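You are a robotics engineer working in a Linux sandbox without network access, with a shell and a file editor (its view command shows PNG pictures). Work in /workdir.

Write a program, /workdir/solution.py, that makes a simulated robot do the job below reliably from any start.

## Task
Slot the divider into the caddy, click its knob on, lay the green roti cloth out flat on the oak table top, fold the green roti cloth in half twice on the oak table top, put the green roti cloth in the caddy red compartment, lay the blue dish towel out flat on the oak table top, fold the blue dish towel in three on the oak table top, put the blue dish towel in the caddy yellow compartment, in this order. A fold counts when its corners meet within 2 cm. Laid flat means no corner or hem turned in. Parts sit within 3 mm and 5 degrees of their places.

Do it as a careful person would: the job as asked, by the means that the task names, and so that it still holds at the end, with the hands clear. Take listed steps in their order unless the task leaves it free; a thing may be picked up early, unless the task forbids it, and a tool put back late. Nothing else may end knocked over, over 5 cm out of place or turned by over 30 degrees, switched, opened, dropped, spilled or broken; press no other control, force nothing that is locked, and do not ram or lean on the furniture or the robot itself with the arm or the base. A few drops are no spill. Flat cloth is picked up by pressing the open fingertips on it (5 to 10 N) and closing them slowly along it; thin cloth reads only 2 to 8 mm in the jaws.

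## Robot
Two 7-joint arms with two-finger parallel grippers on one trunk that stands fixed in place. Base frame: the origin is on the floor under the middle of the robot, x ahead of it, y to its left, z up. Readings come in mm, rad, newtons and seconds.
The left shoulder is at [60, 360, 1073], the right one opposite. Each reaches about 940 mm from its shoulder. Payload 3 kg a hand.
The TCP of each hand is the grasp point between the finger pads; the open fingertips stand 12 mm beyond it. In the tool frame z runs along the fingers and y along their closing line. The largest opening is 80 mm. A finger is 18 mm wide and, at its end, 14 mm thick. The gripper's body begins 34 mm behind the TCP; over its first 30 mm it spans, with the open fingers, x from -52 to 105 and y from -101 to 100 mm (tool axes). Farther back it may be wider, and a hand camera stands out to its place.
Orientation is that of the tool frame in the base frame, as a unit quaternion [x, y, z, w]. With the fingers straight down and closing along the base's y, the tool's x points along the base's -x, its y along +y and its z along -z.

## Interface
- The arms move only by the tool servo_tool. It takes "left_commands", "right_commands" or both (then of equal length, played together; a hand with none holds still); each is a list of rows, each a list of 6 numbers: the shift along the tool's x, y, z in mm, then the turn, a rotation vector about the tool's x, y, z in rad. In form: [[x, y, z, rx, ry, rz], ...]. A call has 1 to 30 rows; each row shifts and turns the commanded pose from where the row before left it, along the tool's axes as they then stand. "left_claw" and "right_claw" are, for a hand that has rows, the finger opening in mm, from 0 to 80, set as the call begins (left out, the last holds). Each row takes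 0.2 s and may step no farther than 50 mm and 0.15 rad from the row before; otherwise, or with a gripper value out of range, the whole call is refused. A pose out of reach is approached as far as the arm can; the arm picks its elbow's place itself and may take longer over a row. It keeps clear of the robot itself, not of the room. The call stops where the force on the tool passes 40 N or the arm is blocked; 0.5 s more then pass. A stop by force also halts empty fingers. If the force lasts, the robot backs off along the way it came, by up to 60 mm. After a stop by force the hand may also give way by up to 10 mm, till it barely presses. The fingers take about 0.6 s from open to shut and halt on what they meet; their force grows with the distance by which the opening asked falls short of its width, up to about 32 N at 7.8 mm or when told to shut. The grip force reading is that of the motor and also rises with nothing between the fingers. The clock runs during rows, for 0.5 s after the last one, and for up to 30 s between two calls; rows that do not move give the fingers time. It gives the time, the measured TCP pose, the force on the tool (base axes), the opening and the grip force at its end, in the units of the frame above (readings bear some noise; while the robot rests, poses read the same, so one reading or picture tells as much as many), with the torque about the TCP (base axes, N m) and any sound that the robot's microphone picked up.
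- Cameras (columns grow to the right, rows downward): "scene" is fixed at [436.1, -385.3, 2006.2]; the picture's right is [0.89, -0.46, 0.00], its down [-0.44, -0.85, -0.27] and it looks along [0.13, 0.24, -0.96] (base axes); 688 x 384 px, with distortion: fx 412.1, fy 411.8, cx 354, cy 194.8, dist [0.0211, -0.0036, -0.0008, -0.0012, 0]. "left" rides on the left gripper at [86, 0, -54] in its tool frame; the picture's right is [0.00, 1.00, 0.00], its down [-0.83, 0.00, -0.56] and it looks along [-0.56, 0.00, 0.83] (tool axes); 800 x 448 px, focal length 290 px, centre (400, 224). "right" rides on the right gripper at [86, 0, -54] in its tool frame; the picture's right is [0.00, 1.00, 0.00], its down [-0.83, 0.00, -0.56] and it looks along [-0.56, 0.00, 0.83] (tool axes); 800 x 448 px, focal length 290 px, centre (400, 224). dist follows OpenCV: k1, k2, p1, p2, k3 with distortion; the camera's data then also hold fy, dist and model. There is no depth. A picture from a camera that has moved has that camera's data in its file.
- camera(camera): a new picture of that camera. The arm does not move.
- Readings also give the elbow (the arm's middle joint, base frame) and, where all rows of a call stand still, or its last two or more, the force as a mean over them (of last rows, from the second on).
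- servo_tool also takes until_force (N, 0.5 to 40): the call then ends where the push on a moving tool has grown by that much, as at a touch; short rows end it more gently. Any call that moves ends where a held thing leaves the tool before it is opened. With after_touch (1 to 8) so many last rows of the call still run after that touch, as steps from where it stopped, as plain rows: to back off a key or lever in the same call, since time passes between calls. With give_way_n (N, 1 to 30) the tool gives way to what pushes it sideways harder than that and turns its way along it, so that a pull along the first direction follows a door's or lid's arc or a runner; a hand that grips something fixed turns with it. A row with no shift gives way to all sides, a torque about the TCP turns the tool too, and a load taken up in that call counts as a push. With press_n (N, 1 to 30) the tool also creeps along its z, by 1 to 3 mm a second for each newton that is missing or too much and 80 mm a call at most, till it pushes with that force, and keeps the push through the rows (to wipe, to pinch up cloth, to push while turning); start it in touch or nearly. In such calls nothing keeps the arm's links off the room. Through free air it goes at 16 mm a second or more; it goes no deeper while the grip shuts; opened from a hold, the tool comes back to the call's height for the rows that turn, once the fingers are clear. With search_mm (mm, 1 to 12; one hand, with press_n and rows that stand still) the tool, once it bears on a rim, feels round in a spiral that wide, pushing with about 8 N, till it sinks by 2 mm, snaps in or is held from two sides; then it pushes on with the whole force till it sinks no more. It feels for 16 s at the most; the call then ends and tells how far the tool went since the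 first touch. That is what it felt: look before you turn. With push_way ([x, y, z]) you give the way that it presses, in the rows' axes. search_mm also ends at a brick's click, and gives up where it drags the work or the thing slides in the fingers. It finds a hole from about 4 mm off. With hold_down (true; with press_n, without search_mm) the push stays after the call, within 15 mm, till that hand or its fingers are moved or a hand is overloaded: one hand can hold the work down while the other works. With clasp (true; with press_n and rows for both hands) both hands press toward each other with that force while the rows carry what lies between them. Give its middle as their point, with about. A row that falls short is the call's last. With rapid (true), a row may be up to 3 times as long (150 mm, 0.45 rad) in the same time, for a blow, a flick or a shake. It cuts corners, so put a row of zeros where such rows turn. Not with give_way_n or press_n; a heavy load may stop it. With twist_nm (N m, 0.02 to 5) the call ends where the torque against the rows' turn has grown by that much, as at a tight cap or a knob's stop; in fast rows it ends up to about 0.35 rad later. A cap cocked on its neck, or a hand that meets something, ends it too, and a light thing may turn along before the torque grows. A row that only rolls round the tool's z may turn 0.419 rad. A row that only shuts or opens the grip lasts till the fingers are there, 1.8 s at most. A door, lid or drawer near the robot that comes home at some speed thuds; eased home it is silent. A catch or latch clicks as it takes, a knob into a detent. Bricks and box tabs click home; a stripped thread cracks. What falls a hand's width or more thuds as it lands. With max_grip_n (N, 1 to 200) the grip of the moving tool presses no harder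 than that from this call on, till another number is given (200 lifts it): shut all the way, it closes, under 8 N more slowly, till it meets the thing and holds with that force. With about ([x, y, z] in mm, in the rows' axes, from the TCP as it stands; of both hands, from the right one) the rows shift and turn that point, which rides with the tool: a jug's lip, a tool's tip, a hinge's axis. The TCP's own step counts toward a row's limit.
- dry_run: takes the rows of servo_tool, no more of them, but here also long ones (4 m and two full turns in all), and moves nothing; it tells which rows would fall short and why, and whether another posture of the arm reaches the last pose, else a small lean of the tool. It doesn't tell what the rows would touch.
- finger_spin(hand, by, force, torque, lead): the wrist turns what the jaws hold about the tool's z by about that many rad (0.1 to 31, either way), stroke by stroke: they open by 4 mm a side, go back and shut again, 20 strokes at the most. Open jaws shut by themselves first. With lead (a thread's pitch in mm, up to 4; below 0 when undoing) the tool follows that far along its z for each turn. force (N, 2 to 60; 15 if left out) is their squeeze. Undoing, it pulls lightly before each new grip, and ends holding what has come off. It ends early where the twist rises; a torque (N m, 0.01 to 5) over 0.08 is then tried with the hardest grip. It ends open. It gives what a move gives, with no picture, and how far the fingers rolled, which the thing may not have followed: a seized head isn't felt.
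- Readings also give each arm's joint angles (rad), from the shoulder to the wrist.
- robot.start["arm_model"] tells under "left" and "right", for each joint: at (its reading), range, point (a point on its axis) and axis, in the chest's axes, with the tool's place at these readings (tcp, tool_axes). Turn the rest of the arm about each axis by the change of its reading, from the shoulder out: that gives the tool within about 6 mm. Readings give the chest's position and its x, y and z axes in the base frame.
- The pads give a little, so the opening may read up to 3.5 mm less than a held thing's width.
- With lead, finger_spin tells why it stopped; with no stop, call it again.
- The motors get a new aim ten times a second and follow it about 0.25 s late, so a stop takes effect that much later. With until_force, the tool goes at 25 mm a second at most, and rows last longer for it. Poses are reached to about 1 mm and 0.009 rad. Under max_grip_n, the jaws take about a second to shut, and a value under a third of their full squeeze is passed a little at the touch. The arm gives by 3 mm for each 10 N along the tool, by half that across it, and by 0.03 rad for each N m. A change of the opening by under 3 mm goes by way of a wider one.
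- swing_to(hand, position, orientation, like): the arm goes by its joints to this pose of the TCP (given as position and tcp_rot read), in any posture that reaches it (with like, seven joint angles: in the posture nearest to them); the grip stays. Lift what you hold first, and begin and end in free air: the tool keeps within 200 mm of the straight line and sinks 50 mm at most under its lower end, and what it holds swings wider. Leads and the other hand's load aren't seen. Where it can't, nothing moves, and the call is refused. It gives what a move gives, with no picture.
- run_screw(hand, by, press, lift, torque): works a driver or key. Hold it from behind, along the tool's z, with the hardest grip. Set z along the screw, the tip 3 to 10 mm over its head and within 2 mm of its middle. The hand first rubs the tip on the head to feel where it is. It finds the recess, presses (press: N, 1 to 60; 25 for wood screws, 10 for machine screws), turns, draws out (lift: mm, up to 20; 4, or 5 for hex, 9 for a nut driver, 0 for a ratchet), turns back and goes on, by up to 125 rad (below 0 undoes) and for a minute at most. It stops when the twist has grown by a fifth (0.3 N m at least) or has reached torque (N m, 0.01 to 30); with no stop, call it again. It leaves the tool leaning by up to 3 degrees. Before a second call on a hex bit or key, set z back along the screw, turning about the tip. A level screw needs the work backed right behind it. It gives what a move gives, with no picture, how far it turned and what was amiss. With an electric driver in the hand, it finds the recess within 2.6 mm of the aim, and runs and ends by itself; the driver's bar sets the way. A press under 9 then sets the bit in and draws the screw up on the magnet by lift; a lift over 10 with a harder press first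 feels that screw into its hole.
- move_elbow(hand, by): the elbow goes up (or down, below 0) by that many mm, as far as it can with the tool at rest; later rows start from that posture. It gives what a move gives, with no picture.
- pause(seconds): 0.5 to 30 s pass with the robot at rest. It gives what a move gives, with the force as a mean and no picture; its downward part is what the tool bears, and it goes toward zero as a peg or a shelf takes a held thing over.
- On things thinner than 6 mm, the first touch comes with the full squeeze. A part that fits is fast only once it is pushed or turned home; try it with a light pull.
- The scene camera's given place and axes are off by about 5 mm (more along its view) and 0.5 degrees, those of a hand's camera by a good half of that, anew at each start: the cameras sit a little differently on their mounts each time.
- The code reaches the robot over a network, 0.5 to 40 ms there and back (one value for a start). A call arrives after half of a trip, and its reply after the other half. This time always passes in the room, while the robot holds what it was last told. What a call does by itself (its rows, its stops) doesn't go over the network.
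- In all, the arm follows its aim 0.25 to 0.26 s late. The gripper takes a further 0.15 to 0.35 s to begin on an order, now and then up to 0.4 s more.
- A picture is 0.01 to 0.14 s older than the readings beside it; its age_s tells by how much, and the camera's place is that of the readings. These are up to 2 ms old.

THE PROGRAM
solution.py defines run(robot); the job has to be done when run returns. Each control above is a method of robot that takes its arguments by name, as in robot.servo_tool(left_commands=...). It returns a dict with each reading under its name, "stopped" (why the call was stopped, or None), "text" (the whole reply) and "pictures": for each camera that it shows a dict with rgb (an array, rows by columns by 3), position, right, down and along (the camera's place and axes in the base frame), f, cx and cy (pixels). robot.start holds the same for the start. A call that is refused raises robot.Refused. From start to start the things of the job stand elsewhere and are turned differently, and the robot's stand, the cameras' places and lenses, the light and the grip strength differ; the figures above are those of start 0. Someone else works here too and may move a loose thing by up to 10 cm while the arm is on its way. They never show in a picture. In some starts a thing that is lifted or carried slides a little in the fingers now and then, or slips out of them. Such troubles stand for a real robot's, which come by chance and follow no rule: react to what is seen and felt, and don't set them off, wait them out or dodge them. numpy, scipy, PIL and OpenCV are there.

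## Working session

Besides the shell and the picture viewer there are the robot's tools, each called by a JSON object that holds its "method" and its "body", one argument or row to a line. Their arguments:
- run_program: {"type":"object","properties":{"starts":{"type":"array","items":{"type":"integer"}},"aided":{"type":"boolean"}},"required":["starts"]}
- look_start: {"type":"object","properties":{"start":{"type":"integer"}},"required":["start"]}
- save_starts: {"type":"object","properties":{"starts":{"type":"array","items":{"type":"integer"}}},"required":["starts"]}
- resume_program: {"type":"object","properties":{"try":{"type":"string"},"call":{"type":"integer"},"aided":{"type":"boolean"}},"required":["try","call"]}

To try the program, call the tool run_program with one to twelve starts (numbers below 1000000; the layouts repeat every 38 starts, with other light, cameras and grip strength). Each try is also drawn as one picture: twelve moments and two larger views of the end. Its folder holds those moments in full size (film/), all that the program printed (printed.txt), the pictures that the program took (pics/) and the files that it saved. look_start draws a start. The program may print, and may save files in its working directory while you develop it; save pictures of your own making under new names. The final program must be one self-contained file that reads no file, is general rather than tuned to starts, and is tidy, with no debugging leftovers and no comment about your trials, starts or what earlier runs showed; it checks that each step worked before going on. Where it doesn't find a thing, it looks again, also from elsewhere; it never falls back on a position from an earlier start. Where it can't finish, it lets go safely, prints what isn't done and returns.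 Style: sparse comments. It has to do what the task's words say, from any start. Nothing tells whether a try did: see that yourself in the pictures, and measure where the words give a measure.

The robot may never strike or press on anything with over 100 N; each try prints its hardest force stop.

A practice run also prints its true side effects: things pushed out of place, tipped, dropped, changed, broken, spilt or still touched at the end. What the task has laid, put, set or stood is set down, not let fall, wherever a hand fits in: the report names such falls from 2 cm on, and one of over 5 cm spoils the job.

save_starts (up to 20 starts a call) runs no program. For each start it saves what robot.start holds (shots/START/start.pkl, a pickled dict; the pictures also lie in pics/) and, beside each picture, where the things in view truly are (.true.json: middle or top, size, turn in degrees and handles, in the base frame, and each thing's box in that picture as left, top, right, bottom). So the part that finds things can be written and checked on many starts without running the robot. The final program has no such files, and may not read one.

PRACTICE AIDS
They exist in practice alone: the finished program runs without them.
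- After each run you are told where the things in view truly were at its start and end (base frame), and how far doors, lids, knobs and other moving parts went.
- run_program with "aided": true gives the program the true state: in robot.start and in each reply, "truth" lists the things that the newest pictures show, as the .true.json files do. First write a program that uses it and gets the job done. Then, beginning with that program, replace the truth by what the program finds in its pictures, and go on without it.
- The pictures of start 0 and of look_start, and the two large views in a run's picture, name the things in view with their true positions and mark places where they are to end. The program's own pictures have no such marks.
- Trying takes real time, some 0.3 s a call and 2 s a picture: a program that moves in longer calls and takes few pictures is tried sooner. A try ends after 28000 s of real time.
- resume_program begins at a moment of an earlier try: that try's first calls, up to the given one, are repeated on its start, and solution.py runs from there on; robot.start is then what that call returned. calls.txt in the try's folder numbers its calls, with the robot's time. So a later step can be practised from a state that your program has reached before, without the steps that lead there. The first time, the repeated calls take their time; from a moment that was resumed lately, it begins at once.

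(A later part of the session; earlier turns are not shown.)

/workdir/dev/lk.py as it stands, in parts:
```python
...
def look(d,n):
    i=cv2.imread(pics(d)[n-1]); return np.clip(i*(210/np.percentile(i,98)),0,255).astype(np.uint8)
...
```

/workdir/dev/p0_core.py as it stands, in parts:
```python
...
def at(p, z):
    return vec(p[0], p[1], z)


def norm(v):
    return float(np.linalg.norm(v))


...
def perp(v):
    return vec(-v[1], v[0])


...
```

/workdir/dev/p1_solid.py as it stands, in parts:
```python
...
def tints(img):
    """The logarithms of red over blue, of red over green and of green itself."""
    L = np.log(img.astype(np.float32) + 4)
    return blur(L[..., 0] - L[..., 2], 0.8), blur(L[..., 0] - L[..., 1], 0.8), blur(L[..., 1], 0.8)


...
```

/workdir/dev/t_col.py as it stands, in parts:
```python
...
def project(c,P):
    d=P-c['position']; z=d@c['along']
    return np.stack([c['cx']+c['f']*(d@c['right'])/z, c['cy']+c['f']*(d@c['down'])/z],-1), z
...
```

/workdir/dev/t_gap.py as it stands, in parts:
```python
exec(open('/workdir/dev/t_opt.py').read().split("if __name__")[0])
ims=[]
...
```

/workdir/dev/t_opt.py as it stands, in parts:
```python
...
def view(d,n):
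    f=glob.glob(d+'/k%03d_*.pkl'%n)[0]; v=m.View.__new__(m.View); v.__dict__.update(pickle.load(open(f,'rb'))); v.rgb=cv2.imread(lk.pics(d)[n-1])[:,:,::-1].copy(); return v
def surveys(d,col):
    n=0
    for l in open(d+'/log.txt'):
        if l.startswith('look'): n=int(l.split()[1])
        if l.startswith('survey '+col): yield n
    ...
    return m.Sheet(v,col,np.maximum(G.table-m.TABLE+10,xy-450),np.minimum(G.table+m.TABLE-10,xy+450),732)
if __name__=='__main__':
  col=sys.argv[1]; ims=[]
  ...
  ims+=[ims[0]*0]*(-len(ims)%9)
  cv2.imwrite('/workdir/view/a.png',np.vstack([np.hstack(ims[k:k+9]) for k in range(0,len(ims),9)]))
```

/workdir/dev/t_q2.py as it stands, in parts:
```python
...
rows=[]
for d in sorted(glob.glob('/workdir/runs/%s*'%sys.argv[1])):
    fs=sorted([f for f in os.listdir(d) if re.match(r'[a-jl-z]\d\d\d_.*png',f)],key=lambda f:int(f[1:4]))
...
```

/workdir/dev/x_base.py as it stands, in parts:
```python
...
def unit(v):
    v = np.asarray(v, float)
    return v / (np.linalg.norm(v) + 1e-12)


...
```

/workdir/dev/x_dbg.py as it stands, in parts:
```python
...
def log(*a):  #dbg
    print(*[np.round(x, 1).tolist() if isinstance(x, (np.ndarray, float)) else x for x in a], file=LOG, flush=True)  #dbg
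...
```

```bash
cd /workdir; cat > dev/t_legs.py <<'E'
exec(open('/workdir/dev/t_opt.py').read().split("if __name__")[0])
import re
ims=[]
for d in sorted(glob.glob('/workdir/runs/%s*'%sys.argv[1])):
    L=open(d+'/log.txt').read().split('\n'); span=0
    for i,l in enumerate(L):
        if l.startswith('lift '): span=float(l.split()[4])
        if l.startswith('widths') and span and span<140 and L[i+1].startswith('look') and L[i+2].startswith('look'):
            span=0; n=int(L[i+1].split()[1]); vl,vr=view(d,n),view(d,n+1)
            pl,pr=vl.tcp[0][:2],vr.tcp[0][:2]; v=m.unit(pl-pr); u=-m.perp(v); S=m.norm(pl-pr)
            X,Y=np.meshgrid(np.arange(-150,150,0.5),np.arange(S+25,-25,-0.5))
            P=m.at(pr,732)+X[...,None]*m.at(u,0)+Y[...,None]*m.at(v,0)
            A=[cv2.remap(w.rgb,w.project(P).astype(np.float32),None,cv2.INTER_LINEAR) for w in (vr,vl)]
            out=[]
            for im,y in zip(A,(S-14,14)):
                warm=m.tints(im)[0][np.abs(Y[:,0]-y)<5].mean(0); e=[]
                for w in (warm,warm[::-1]):
                    base=np.median(w[2:12]); k=np.argmax(w<base-0.2); e.append(150-k/2)
                out.append(e)
            out=np.array(out)
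            print(d[-3:],n,l,'eL %.1f eR %.1f gL %.0f gR %.0f'%(*((out[:,0]-out[:,1])/2),*(290-out.sum(1))))
            h=len(Y)//2; im=np.vstack([np.clip(a*(215/np.percentile(a,97)),0,255).astype(np.uint8) for a in (A[0][:h],A[1][h:])])[:,:,::-1]
            im=cv2.resize(im,(390,234)); cv2.putText(im,'%s/%d %s'%(d[-3:],n,l[7:]),(2,12),0,0.45,(0,255,255),1); ims.append(im)
ims+=[ims[0]*0]*(-len(ims)%5)
cv2.imwrite('/workdir/view/a.png',np.vstack([np.hstack(ims[k:k+5]) for k in range(0,len(ims),5)]))
E
python dev/t_legs.py 048_
```

```text
341 38 widths 56 [1.8, 4.2] eL -3.8 eR -1.0 gL 18 gR 20
343 35 widths 56 [2.1, 4.5] eL -0.2 eR -3.2 gL 36 gR 26
343 62 widths 56 [2.0, 2.5] eL 4.8 eR -5.5 gL 26 gR 23
343 86 widths 56 [3.3, 2.9] eL 2.5 eR 1.8 gL 19 gR 16
344 39 widths 56 [1.6, 2.7] eL -8.0 eR -4.8 gL 21 gR 16
344 82 widths 56 [2.0, 3.1] eL 11.2 eR -38.5 gL 12 gR 85
344 104 widths 56 [2.5, 11.4] eL -6.2 eR 4.0 gL 22 gR 41
344 109 widths 62 [2.9, 11.3] eL -5.8 eR -4.5 gL 38 gR 28
344 114 widths 46 [5.2, 5.1] eL -4.5 eR -6.0 gL 29 gR 16
345 31 widths 56 [1.7, 2.9] eL 0.2 eR -1.0 gL 36 gR 19
346 39 widths 56 [2.2, 10.3] eL 5.5 eR -0.8 gL 26 gR 20
346 44 widths 62 [4.2, 10.9] eL -6.2 eR 1.2 gL 64 gR 24
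346 49 widths 46 [2.3, 3.4] eL -3.5 eR -0.8 gL 48 gR 16
346 85 widths 56 [3.8, 9.3] eL -3.0 eR -8.0 gL 29 gR 32
346 90 widths 62 [4.0, 2.7] eL 3.0 eR -5.2 gL 48 gR 48
346 133 widths 56 [2.7, 3.1] eL -98.2 eR 6.2 gL 240 gR 18
347 33 widths 56 [2.6, 8.2] eL -54.2 eR -0.2 gL 124 gR 26
347 38 widths 62 [3.9, 10.3] eL -40.5 eR -3.5 gL 136 gR 38
347 43 widths 46 [4.6, 9.6] eL -53.0 eR -1.8 gL 136 gR 26
347 48 widths 54 [3.1, 8.8] eL -41.5 eR -2.0 gL 125 gR 33
347 70 widths 56 [2.4, 1.9] eL -11.0 eR -6.2 gL 25 gR 24
347 75 widths 62 [2.4, 3.4] eL -11.8 eR -6.8 gL 42 gR 40
347 107 widths 56 [2.4, 2.1] eL 1.2 eR 2.5 gL 18 gR 34
347 112 widths 62 [9.7, 4.0] eL -7.5 eR 3.8 gL 48 gR 42
347 117 widths 46 [3.5, 3.8] eL 5.5 eR -4.8 gL 1 gR 32
348 49 widths 56 [5.7, 8.6] eL -70.0 eR 121.0 gL 163 gR 257
348 54 widths 62 [4.0, 2.7] eL 15.0 eR -1.8 gL 20 gR 18
348 80 widths 56 [2.6, 9.6] eL -6.8 eR -0.8 gL 30 gR 10
348 85 widths 62 [3.2, 3.8] eL -0.8 eR 0.8 gL 48 gR 32
348 118 widths 56 [2.5, 8.2] eL -3.8 eR -2.0 gL 44 gR 23
348 123 widths 62 [9.8, 8.8] eL 1.5 eR 0.0 gL 50 gR 14
348 128 widths 46 [2.6, 10.6] eL -1.2 eR -7.0 gL 42 gR 23
348 133 widths 54 [2.9, 10.0] eL -4.0 eR -5.0 gL 44 gR 22
```

View /workdir/view/a.png

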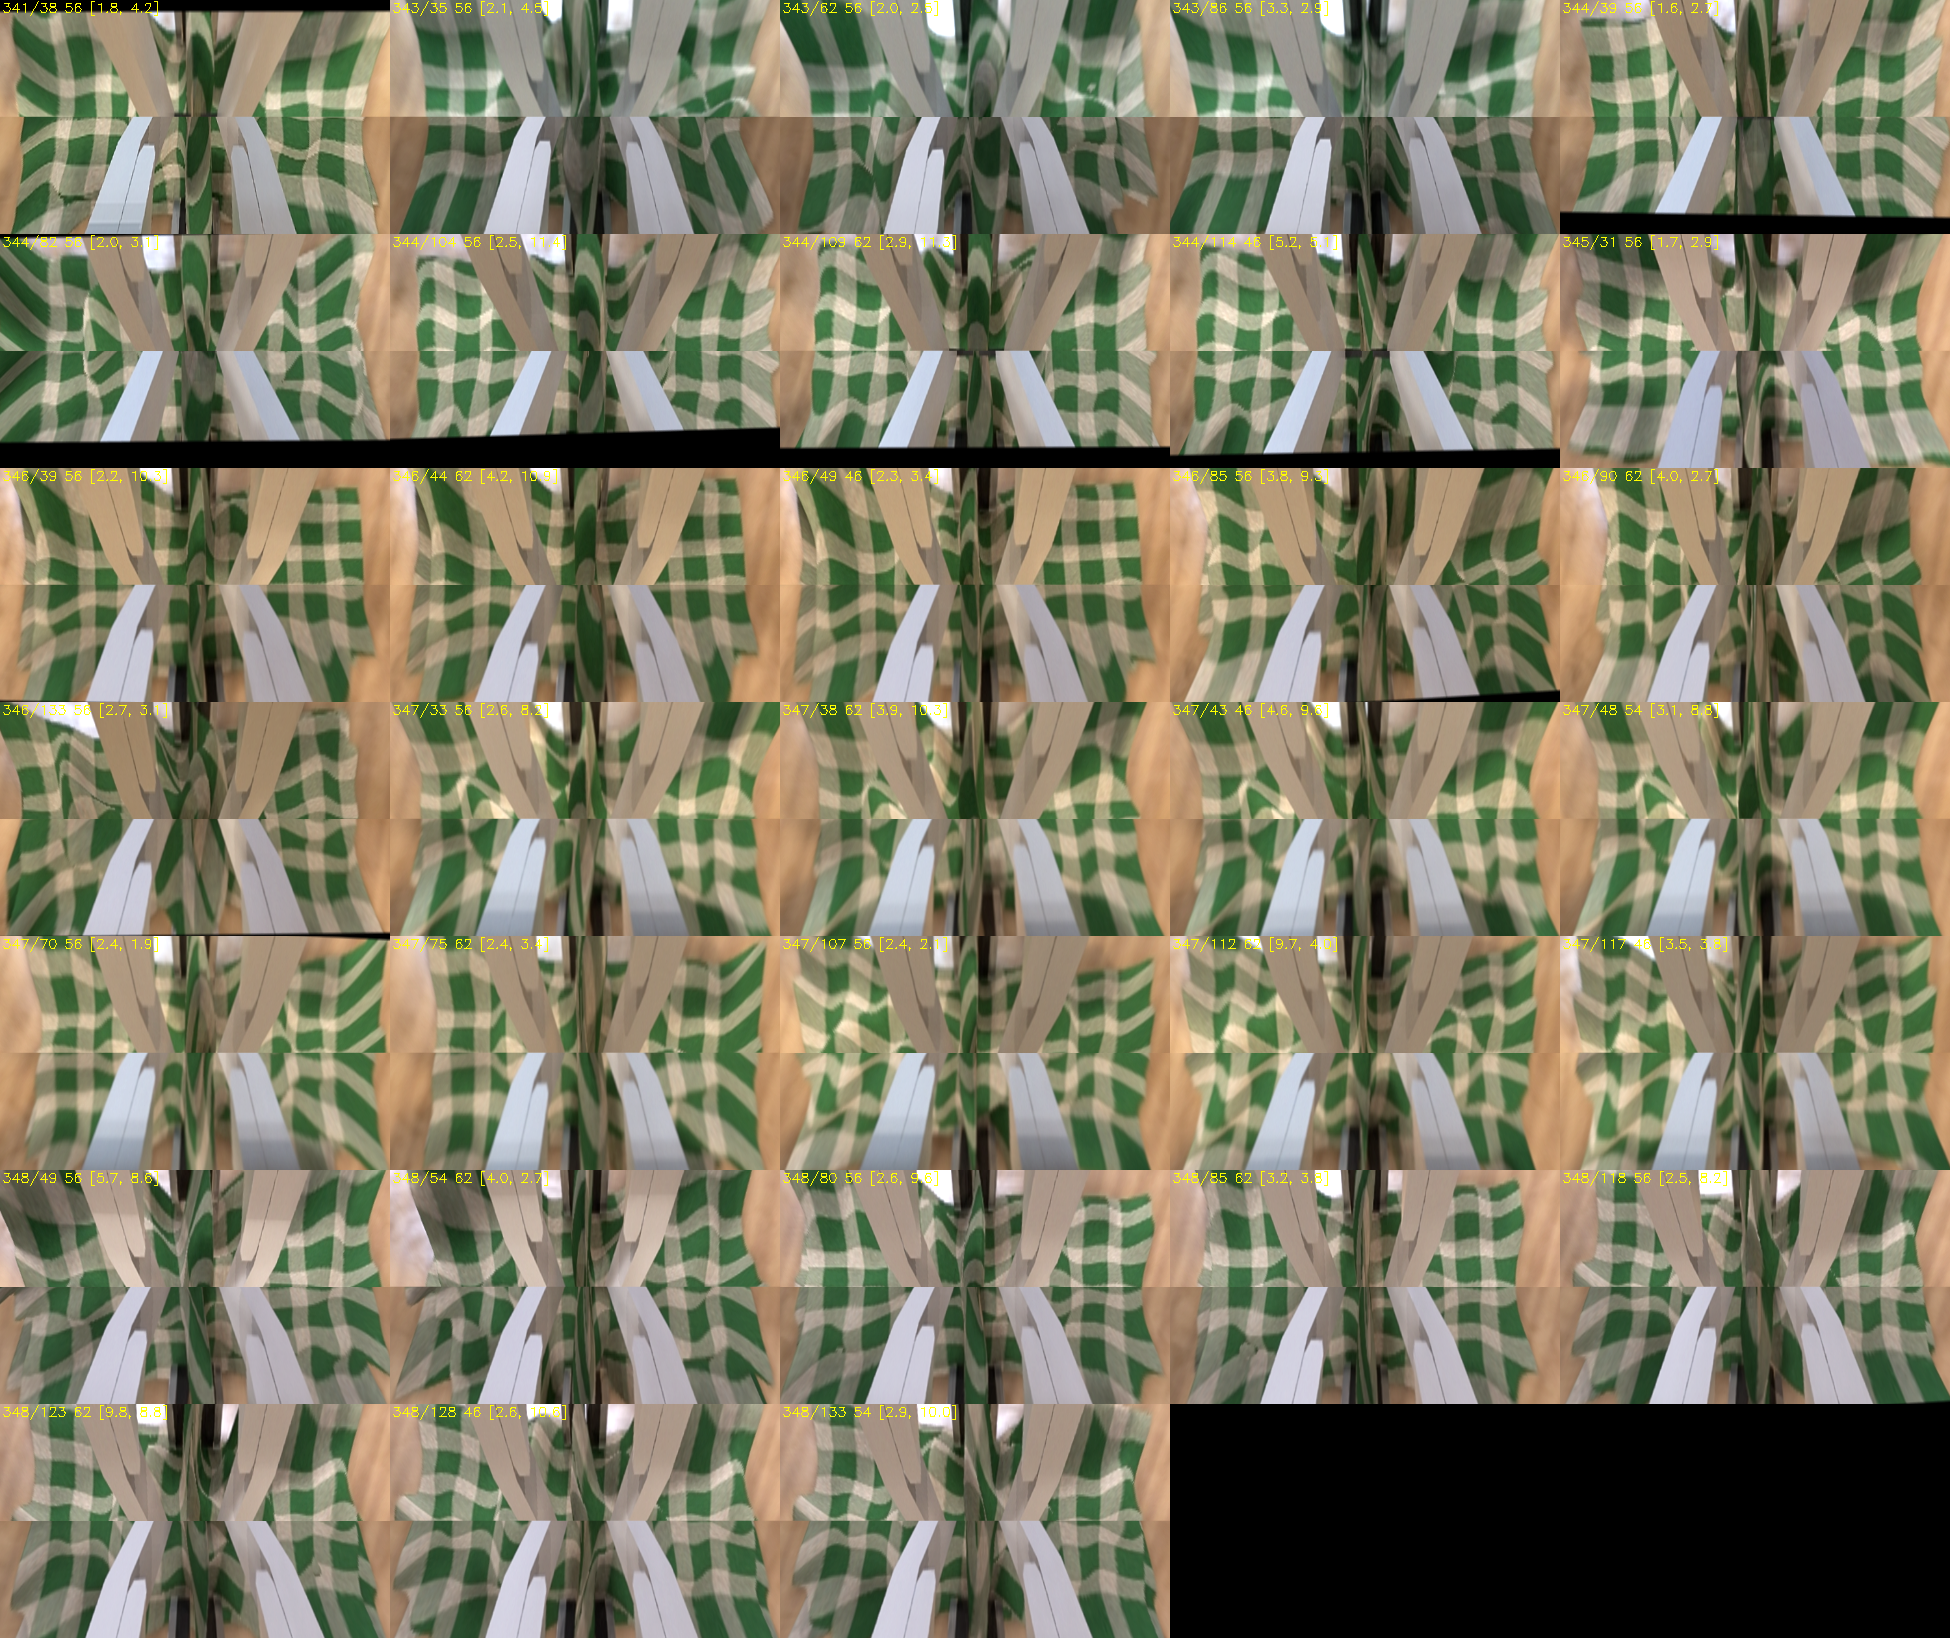

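```bash
cd /workdir; cat > dev/t_wedge.py <<'E'
exec(open('/workdir/dev/t_opt.py').read().split("if __name__")[0])
ims=[]
for s,n in [(341,38),(343,35),(343,62),(343,86),(344,39),(344,82),(345,31),(346,133),(344,104),(346,39),(346,85),(347,33),(348,49),(348,80),(348,118),(347,70)]:
    d='/workdir/runs/048_start%d'%s
    a=lk.look(d,n-1)[::-1,::-1][0:170,270:530]; b=lk.look(d,n+1)[::-1,::-1][0:170,345:455]
    im=cv2.resize(np.hstack([a,b]),None,fx=1.33,fy=1.33,interpolation=cv2.INTER_CUBIC); im=(255*(im/255.)**0.75).astype(np.uint8)
    cv2.putText(im,'%d/%d'%(s,n),(2,220),0,0.45,(0,255,255),1); ims.append(im)
cv2.imwrite('/workdir/view/a.png',np.vstack([np.hstack(ims[k:k+4]) for k in range(0,len(ims),4)]))
E
python dev/t_wedge.py
```

```text
(no output)
```

View /workdir/view/a.png

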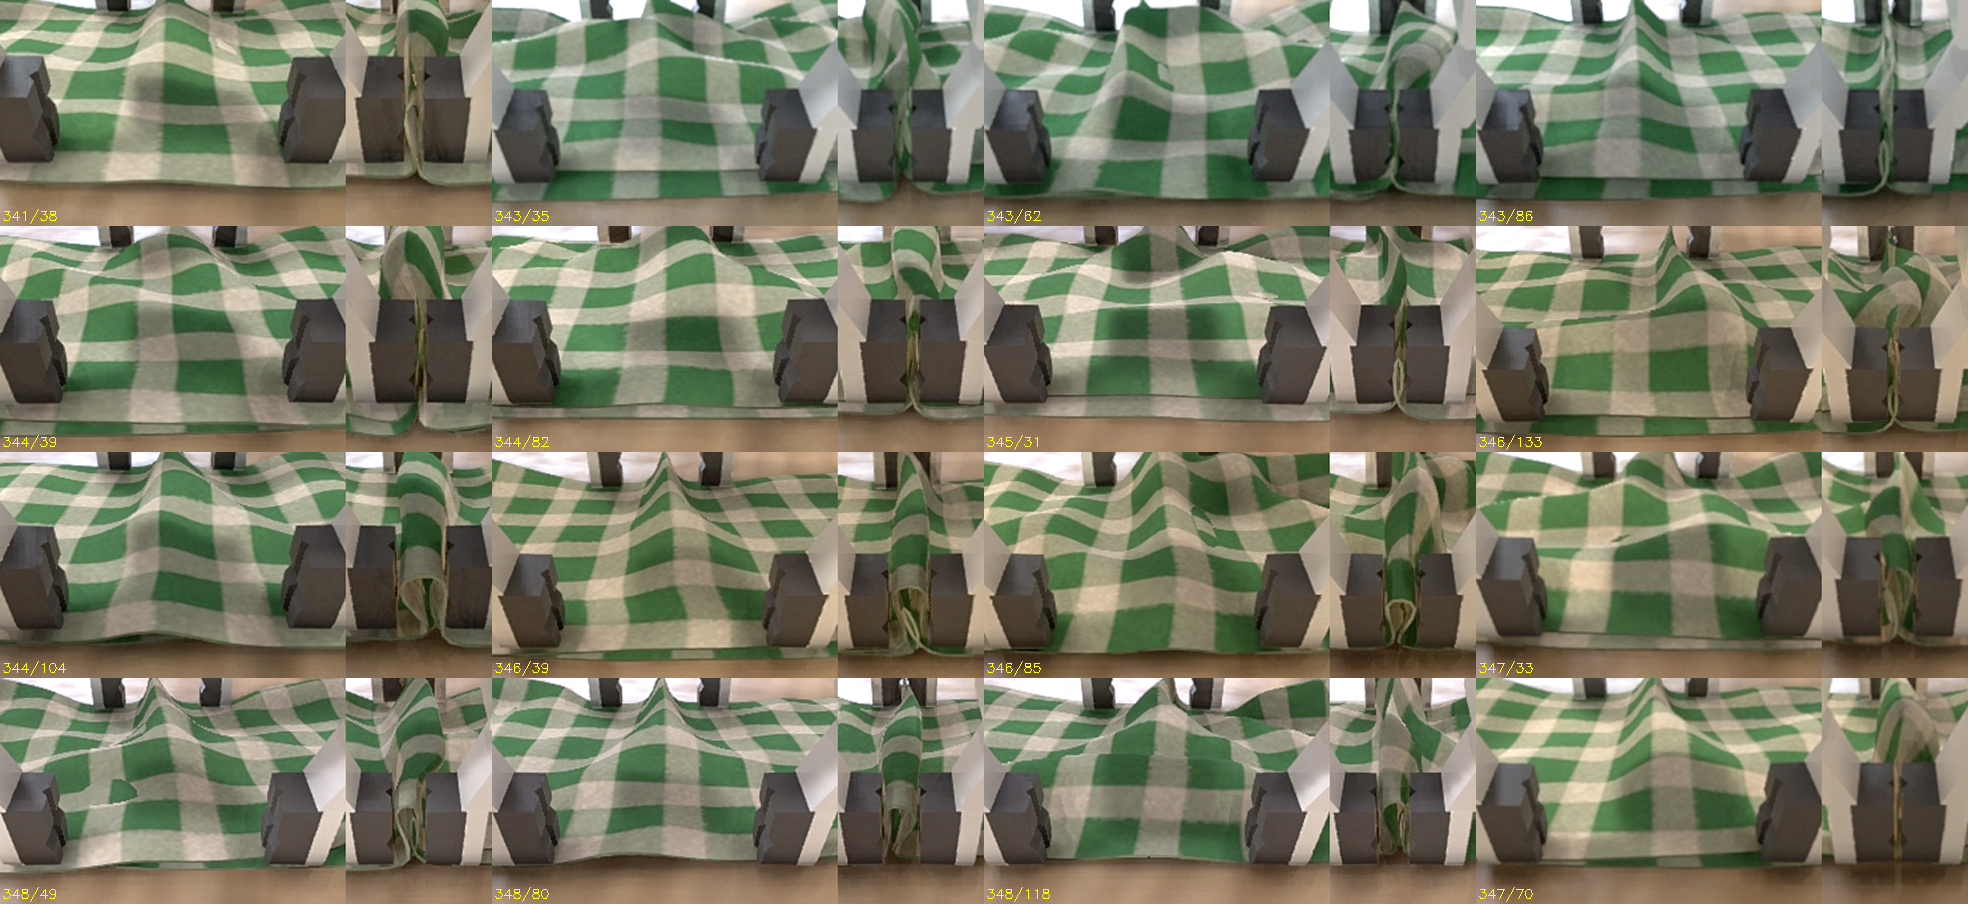

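```bash
cd /workdir; for f in runs/0{39,40,43,44,45,46,47}_*/printed.txt; do echo -n "$(echo $f | cut -c6-8,15-17): "; tr '\n' ' ' < $f | grep -oP '\[ *2[6-9]\d 1[3-5]\d [^\]]*\].{0,110}?\[ *[12]\d\d [12]\d\d 1\d\d [12]\d\d[^\]]*\]' | sed -E 's/\[ *2[6-9][0-9] 1[3-5][0-9] [^]]*\]//g; s/relax//g' | tr '\n' ';'; echo; done | awk 'length>12' | cut -c1-260
```

```text
039114:  w 3.1 3.3 [ 162 157 147 149 d11 ];
039117:  w 3.2 3.1 [ 178 158 140 145 d21 ];
039128:  w 2.9 3.8 [ 150 149 148 150 d4 ];
039130:  w 3.1 10.4 [ 161 165 145 146 d20 ];
039135:  w 2.1 4.7 [ 148 160 152 156 d5 ];
039140:  w 7.8 3.3 [ 155 166 146 148 d19 ];
040156:  w 3.3 10.2 MISS  w 3.9 3.0 [ 159 177 151 157 d31 ];
040161:  w 3.1 2.9 [ 158 159 141 143 d13 ];
040170:  w 8.2 3.3 MISS  w 3.3 10.3 MISS  w 3.9 3.4 [ 159 157 146 146 d15 ];
040171:  w 2.8 3.0 [ 157 151 146 145 d7 ];
043191:  LIFT w 3.3 3.3 [ 145 146 151 146 d2 ];
043196:  LIFT w 8.4 10.3 w 4.0 3.5 [ 151 169 151 147 d20 ];
043202:  LIFT w 5.6 4.6 w 3.8 [ 162 158 145 150 d21 ]; LIFT w 5.0 3.2 [ 154 152 149 147 d11 ];
043205:  LIFT w 5.8 3.6 w 3.3 [ 156 148 149 147 d9 ];
043207:  LIFT w 7.5 3.4 w 3.1  [ 151 162 143 153 d10 ];
043210:  LIFT w 2.7 6.9 w 3.1  [ 159 157 140 148 d14 ]; LIFT w 3.1 7.9 w 3.2 [ 151 153 148 149 d7 ];
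043213:  LIFT w 6.9 10.0 w 3.3 3.5 [ 165 159 145 145 d17 ]; LIFT w 2.7 4.9  [ 147 150 149 144 d3 ];
043217:  LIFT w 3.1 5.1 [ 151 153 151 143 d7 ];
044301:  w 2.8 2.9 [ 149 150 149 145 d3 ];
044302:  BAD w 2.6 3.1 [ 155 166 155 153 d23 ];
044303:  w 2.5 3.0 [ 160 150 149 144 d5 ];
044304:  w 2.8 3.7 [ 161 146 147 151 d12 ];
044305:  w 3.1 4.2 [ 151 152 147 147 d6 ];
044306:  w 2.5 3.5 [ 176 149 151 146 d13 ];
044307:  w 3.6 4.2 [ 154 150 144 148 d8 ];
044308:  w 2.3 3.5  [ 163 150 151 149 d8 ];
045311:  w 2.6 5.4 w 4.9 [ 156 146 148 148 d3 s31 ]; w 2.5 3.0 [ 155 149 147 149 d11 s26 ];
045312:  w 3.1 6.2 w 6.9 w 3.5 [ 158 148 146 149 d13 s19 ];
045313:  BAD w 3.2 5.6 w 3.8  [ 156 150 138 142 d8 s0 ];
045314:  w 2.8 3.3 [ 172 147 144 149 d8 s38 ];
045315:  w 5.9 3.1 w 6.3 w 7.4 [ 155 151 149 139 d3 s0 ];
045316:  w 3.3 10.2 w 9.6 w 10.1 [ 185 169 145 145 d34 s49 ]; w 2.8 10.2 w 4.5  [ 148 150 149 149 d4 s44 ];
045317:  w 2.3 3.0  [ 157 150 150 150 d8 s0 ];
045318:  w 3.3 8.8 w 3.8 [ 168 157 147 145 d11 s25 ]; w 10.9 7.4 w 6.2 6.2 w 3.2 6.9 [ 150 172 156 142 d25 s40 ];
046324:  w 10.3 7.9 MISS  w 3.6 2.7 [ 152 146 147 145 d3 s0 ];
046325:  w 3.5 2.7 [ 130 190 176 156 d22 s34 ];
046327:  w 2.4 10.8 MISS  w 2.0 6.3 MISS  w 2.1 3.0 [ 164 150 146 146 d10 s13 ];
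047331:  <14> w 3.0 2.5 [ 159 164 149 150 d27 s40 ]; <0> w 2.5 2.9 [ 163 143 146 151 d10 s14 ];
047332:  <0> w 3.9 2.4 [ 159 148 152 150 d12 s0 ]; <14> w 2.3 2.8 [ 152 147 150 148 d2 s0 ];
047333:  <14> w 2.0 3.9 [ 151 147 146 146 d7 s0 ]; <0> w 2.6 3.0 [ 163 156 155 152 d14 s27 ];
047334:  <0> w 2.7 3.5 [ 148 153 151 149 d6 s0 ];
047335:  <14> w 2.3 2.1 [ 174 175 156 144 d19 s54 ]; <0> w 2.1 2.1 [ 150 158 150 146 d10 s19 ];
047336:  <0> w 2.7 10.5 MISS  w 2.6 10.6 MISS  w 2.7 3.5 [ 160 172 152 147 d24 s44 ]; <14> w 2.9 9.4 MISS  w 2.5 9.8 MISS  w 3.7 3.4 [ 153 148 151 150 d4 s50 ];
047337:  <14> w 3.0 1.9 [ 150 145 149 150 d2 s0 ]; <0> w 3.7 2.1 [ 213 156 144 152 d29 s43 ];
047338:  <0> w 2.5 2.2 [ 140 201 196 142 d34 s0 ];
```

```bash
cd /workdir; cat > dev/t_wedge.py <<'E'
exec(open('/workdir/dev/t_opt.py').read().split("if __name__")[0])
ims=[]
for s,n in [(341,38),(343,35),(343,62),(343,86),(344,39),(344,82),(345,31),(346,133),(344,104),(346,39),(346,85),(347,33),(348,49),(348,80),(348,118),(347,70)]:
    d='/workdir/runs/048_start%d'%s
    a=lk.look(d,n-2)[::-1,::-1][40:180,305:495]; b=lk.look(d,n+1)[::-1,::-1][10:150,370:430]
    im=cv2.resize(np.hstack([a,b]),None,fx=2,fy=2,interpolation=cv2.INTER_CUBIC); im=(255*(im/255.)**0.75).astype(np.uint8)
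    cv2.putText(im,'%d/%d'%(s,n),(2,275),0,0.45,(0,255,255),1); ims.append(im)
cv2.imwrite('/workdir/view/a.png',np.vstack([np.hstack(ims[k:k+4]) for k in range(0,len(ims),4)]))
E
python dev/t_wedge.py
```

```text
(no output)
```

View /workdir/view/a.png

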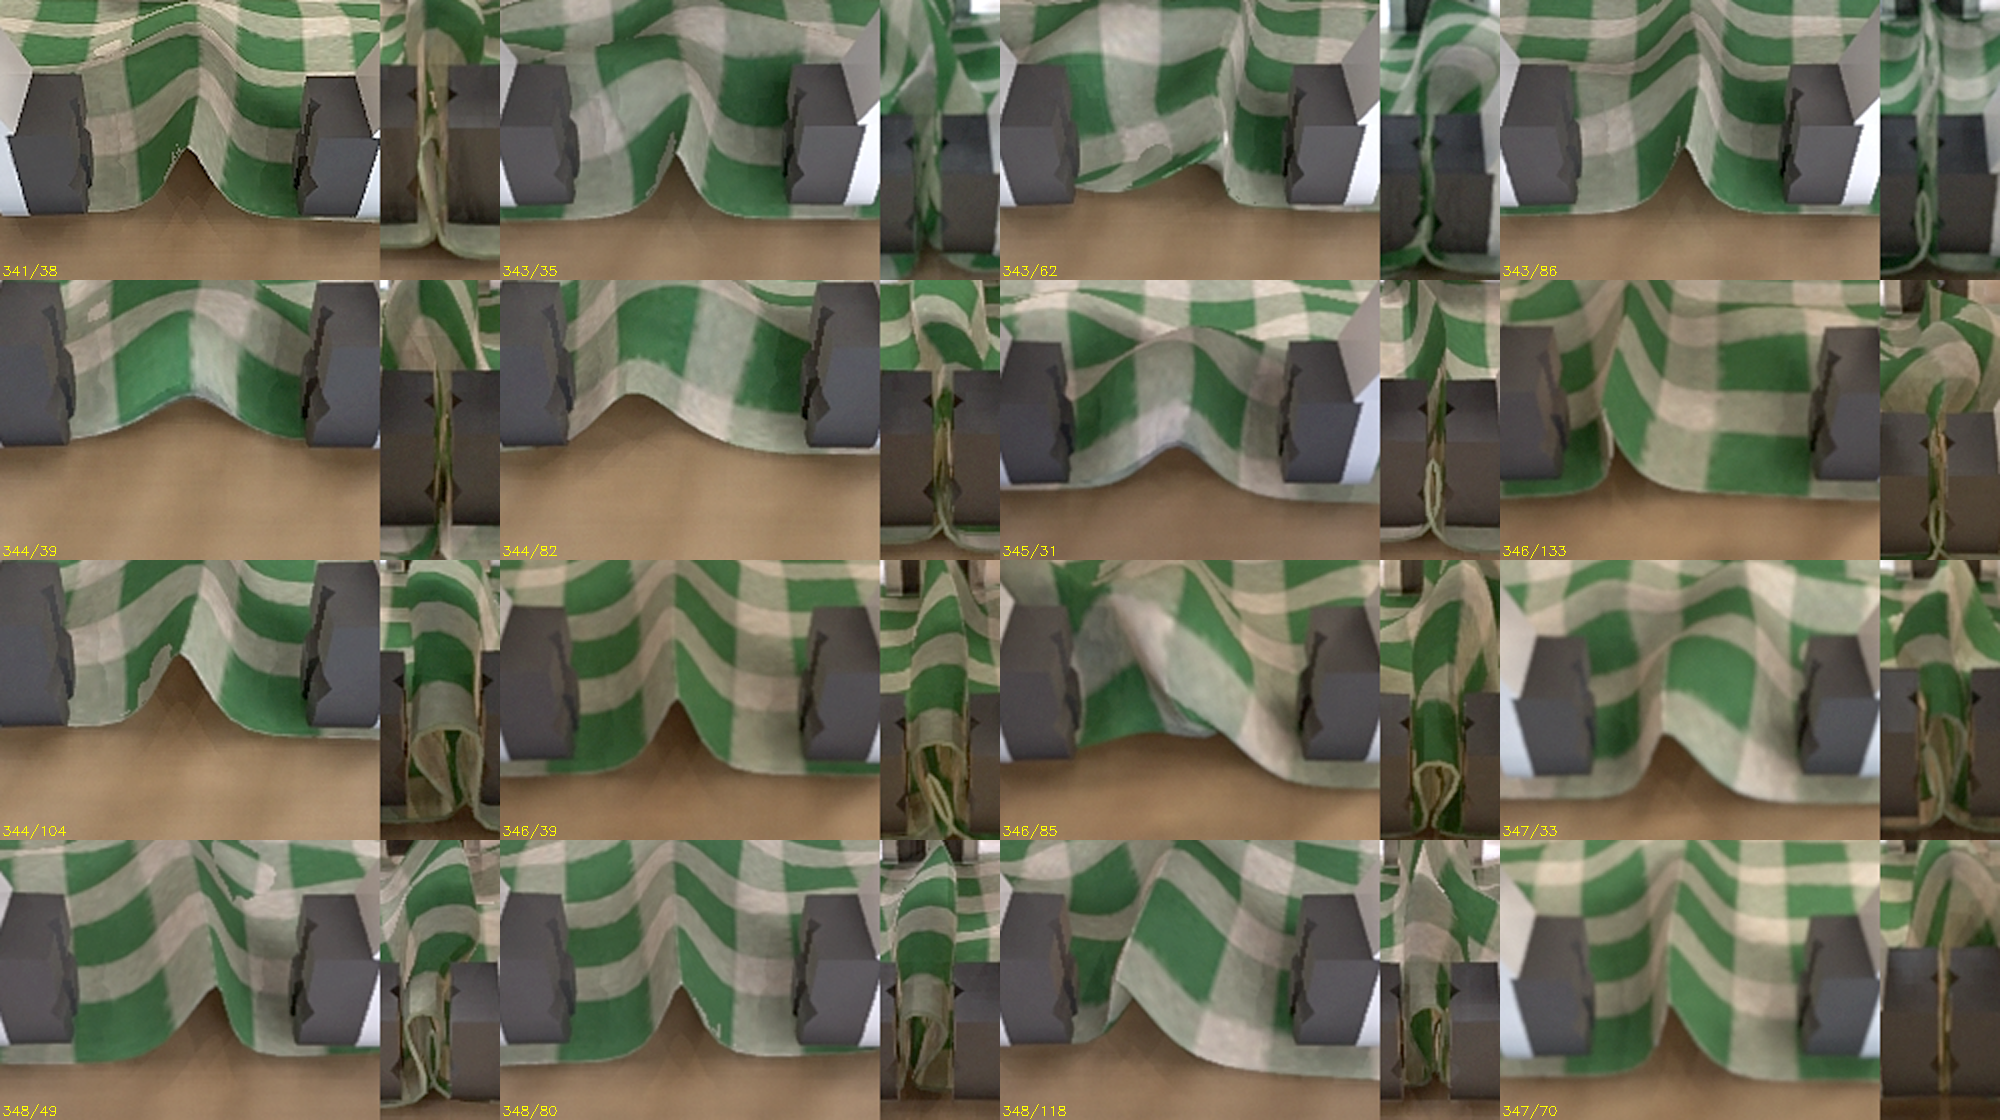

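```bash
cd /workdir
cat > dev/t_seq2.py <<'E'
import glob,cv2,numpy as np,sys,os,re
ims=[]
for a in sys.argv[1:]:
    r,lo,hi=a.split(':'); d='/workdir/runs/'+r
    for f in sorted(glob.glob(d+'/s[0-9]*.png')):
        n=os.path.basename(f)
        if int(lo)<=int(n[1:4])<=int(hi) and 'free' not in n:
            im=cv2.imread(f); m=((im[...,0]==0)&(im[...,1]==255)&(im[...,2]==255))|((im[...,0]==0)&(im[...,1]==0)&(im[...,2]==255))
            ys,xs=np.nonzero(m); c=((xs.min()+xs.max())/2,(ys.min()+ys.max())/2)
            p=cv2.getRectSubPix(im,(330,330),c); cv2.putText(p,n[:-4],(2,12),0,0.45,(0,255,255),1); ims.append(p)
ims+=[ims[0]*0]*(-len(ims)%6)
cv2.imwrite('/workdir/view/a.png',np.vstack([np.hstack(ims[k:k+6]) for k in range(0,len(ims),6)]))
E
python dev/t_pk.py blue 048_; cp view/a.png view/b.png; ls runs/048_start342/s0* | xargs -n1 basename | tr '\n' ' '; python dev/t_seq2.py 048_start342:7:34 048_start342:39:42
```

```text
s001_one.png s002_one.png s003_next.png s004_next.png s005_skew.png s006_skew.png s007_hem.png s008_hem.png s009_hem.png s010_hem.png s011_hem.png s014_brush.png s017_brush.png s020_brush.png s021_hem.png s024_brush.png s025_hem.png s026_hem.png s029_brush.png s030_hem.png s033_brush.png s034_one.png s035_skew.png s036_hem.png s037_hem.png s038_hem.png s039_hem.png s040_hem.png s041_hem.png s044_brush.png s045_hem.png s048_brush.png 
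```

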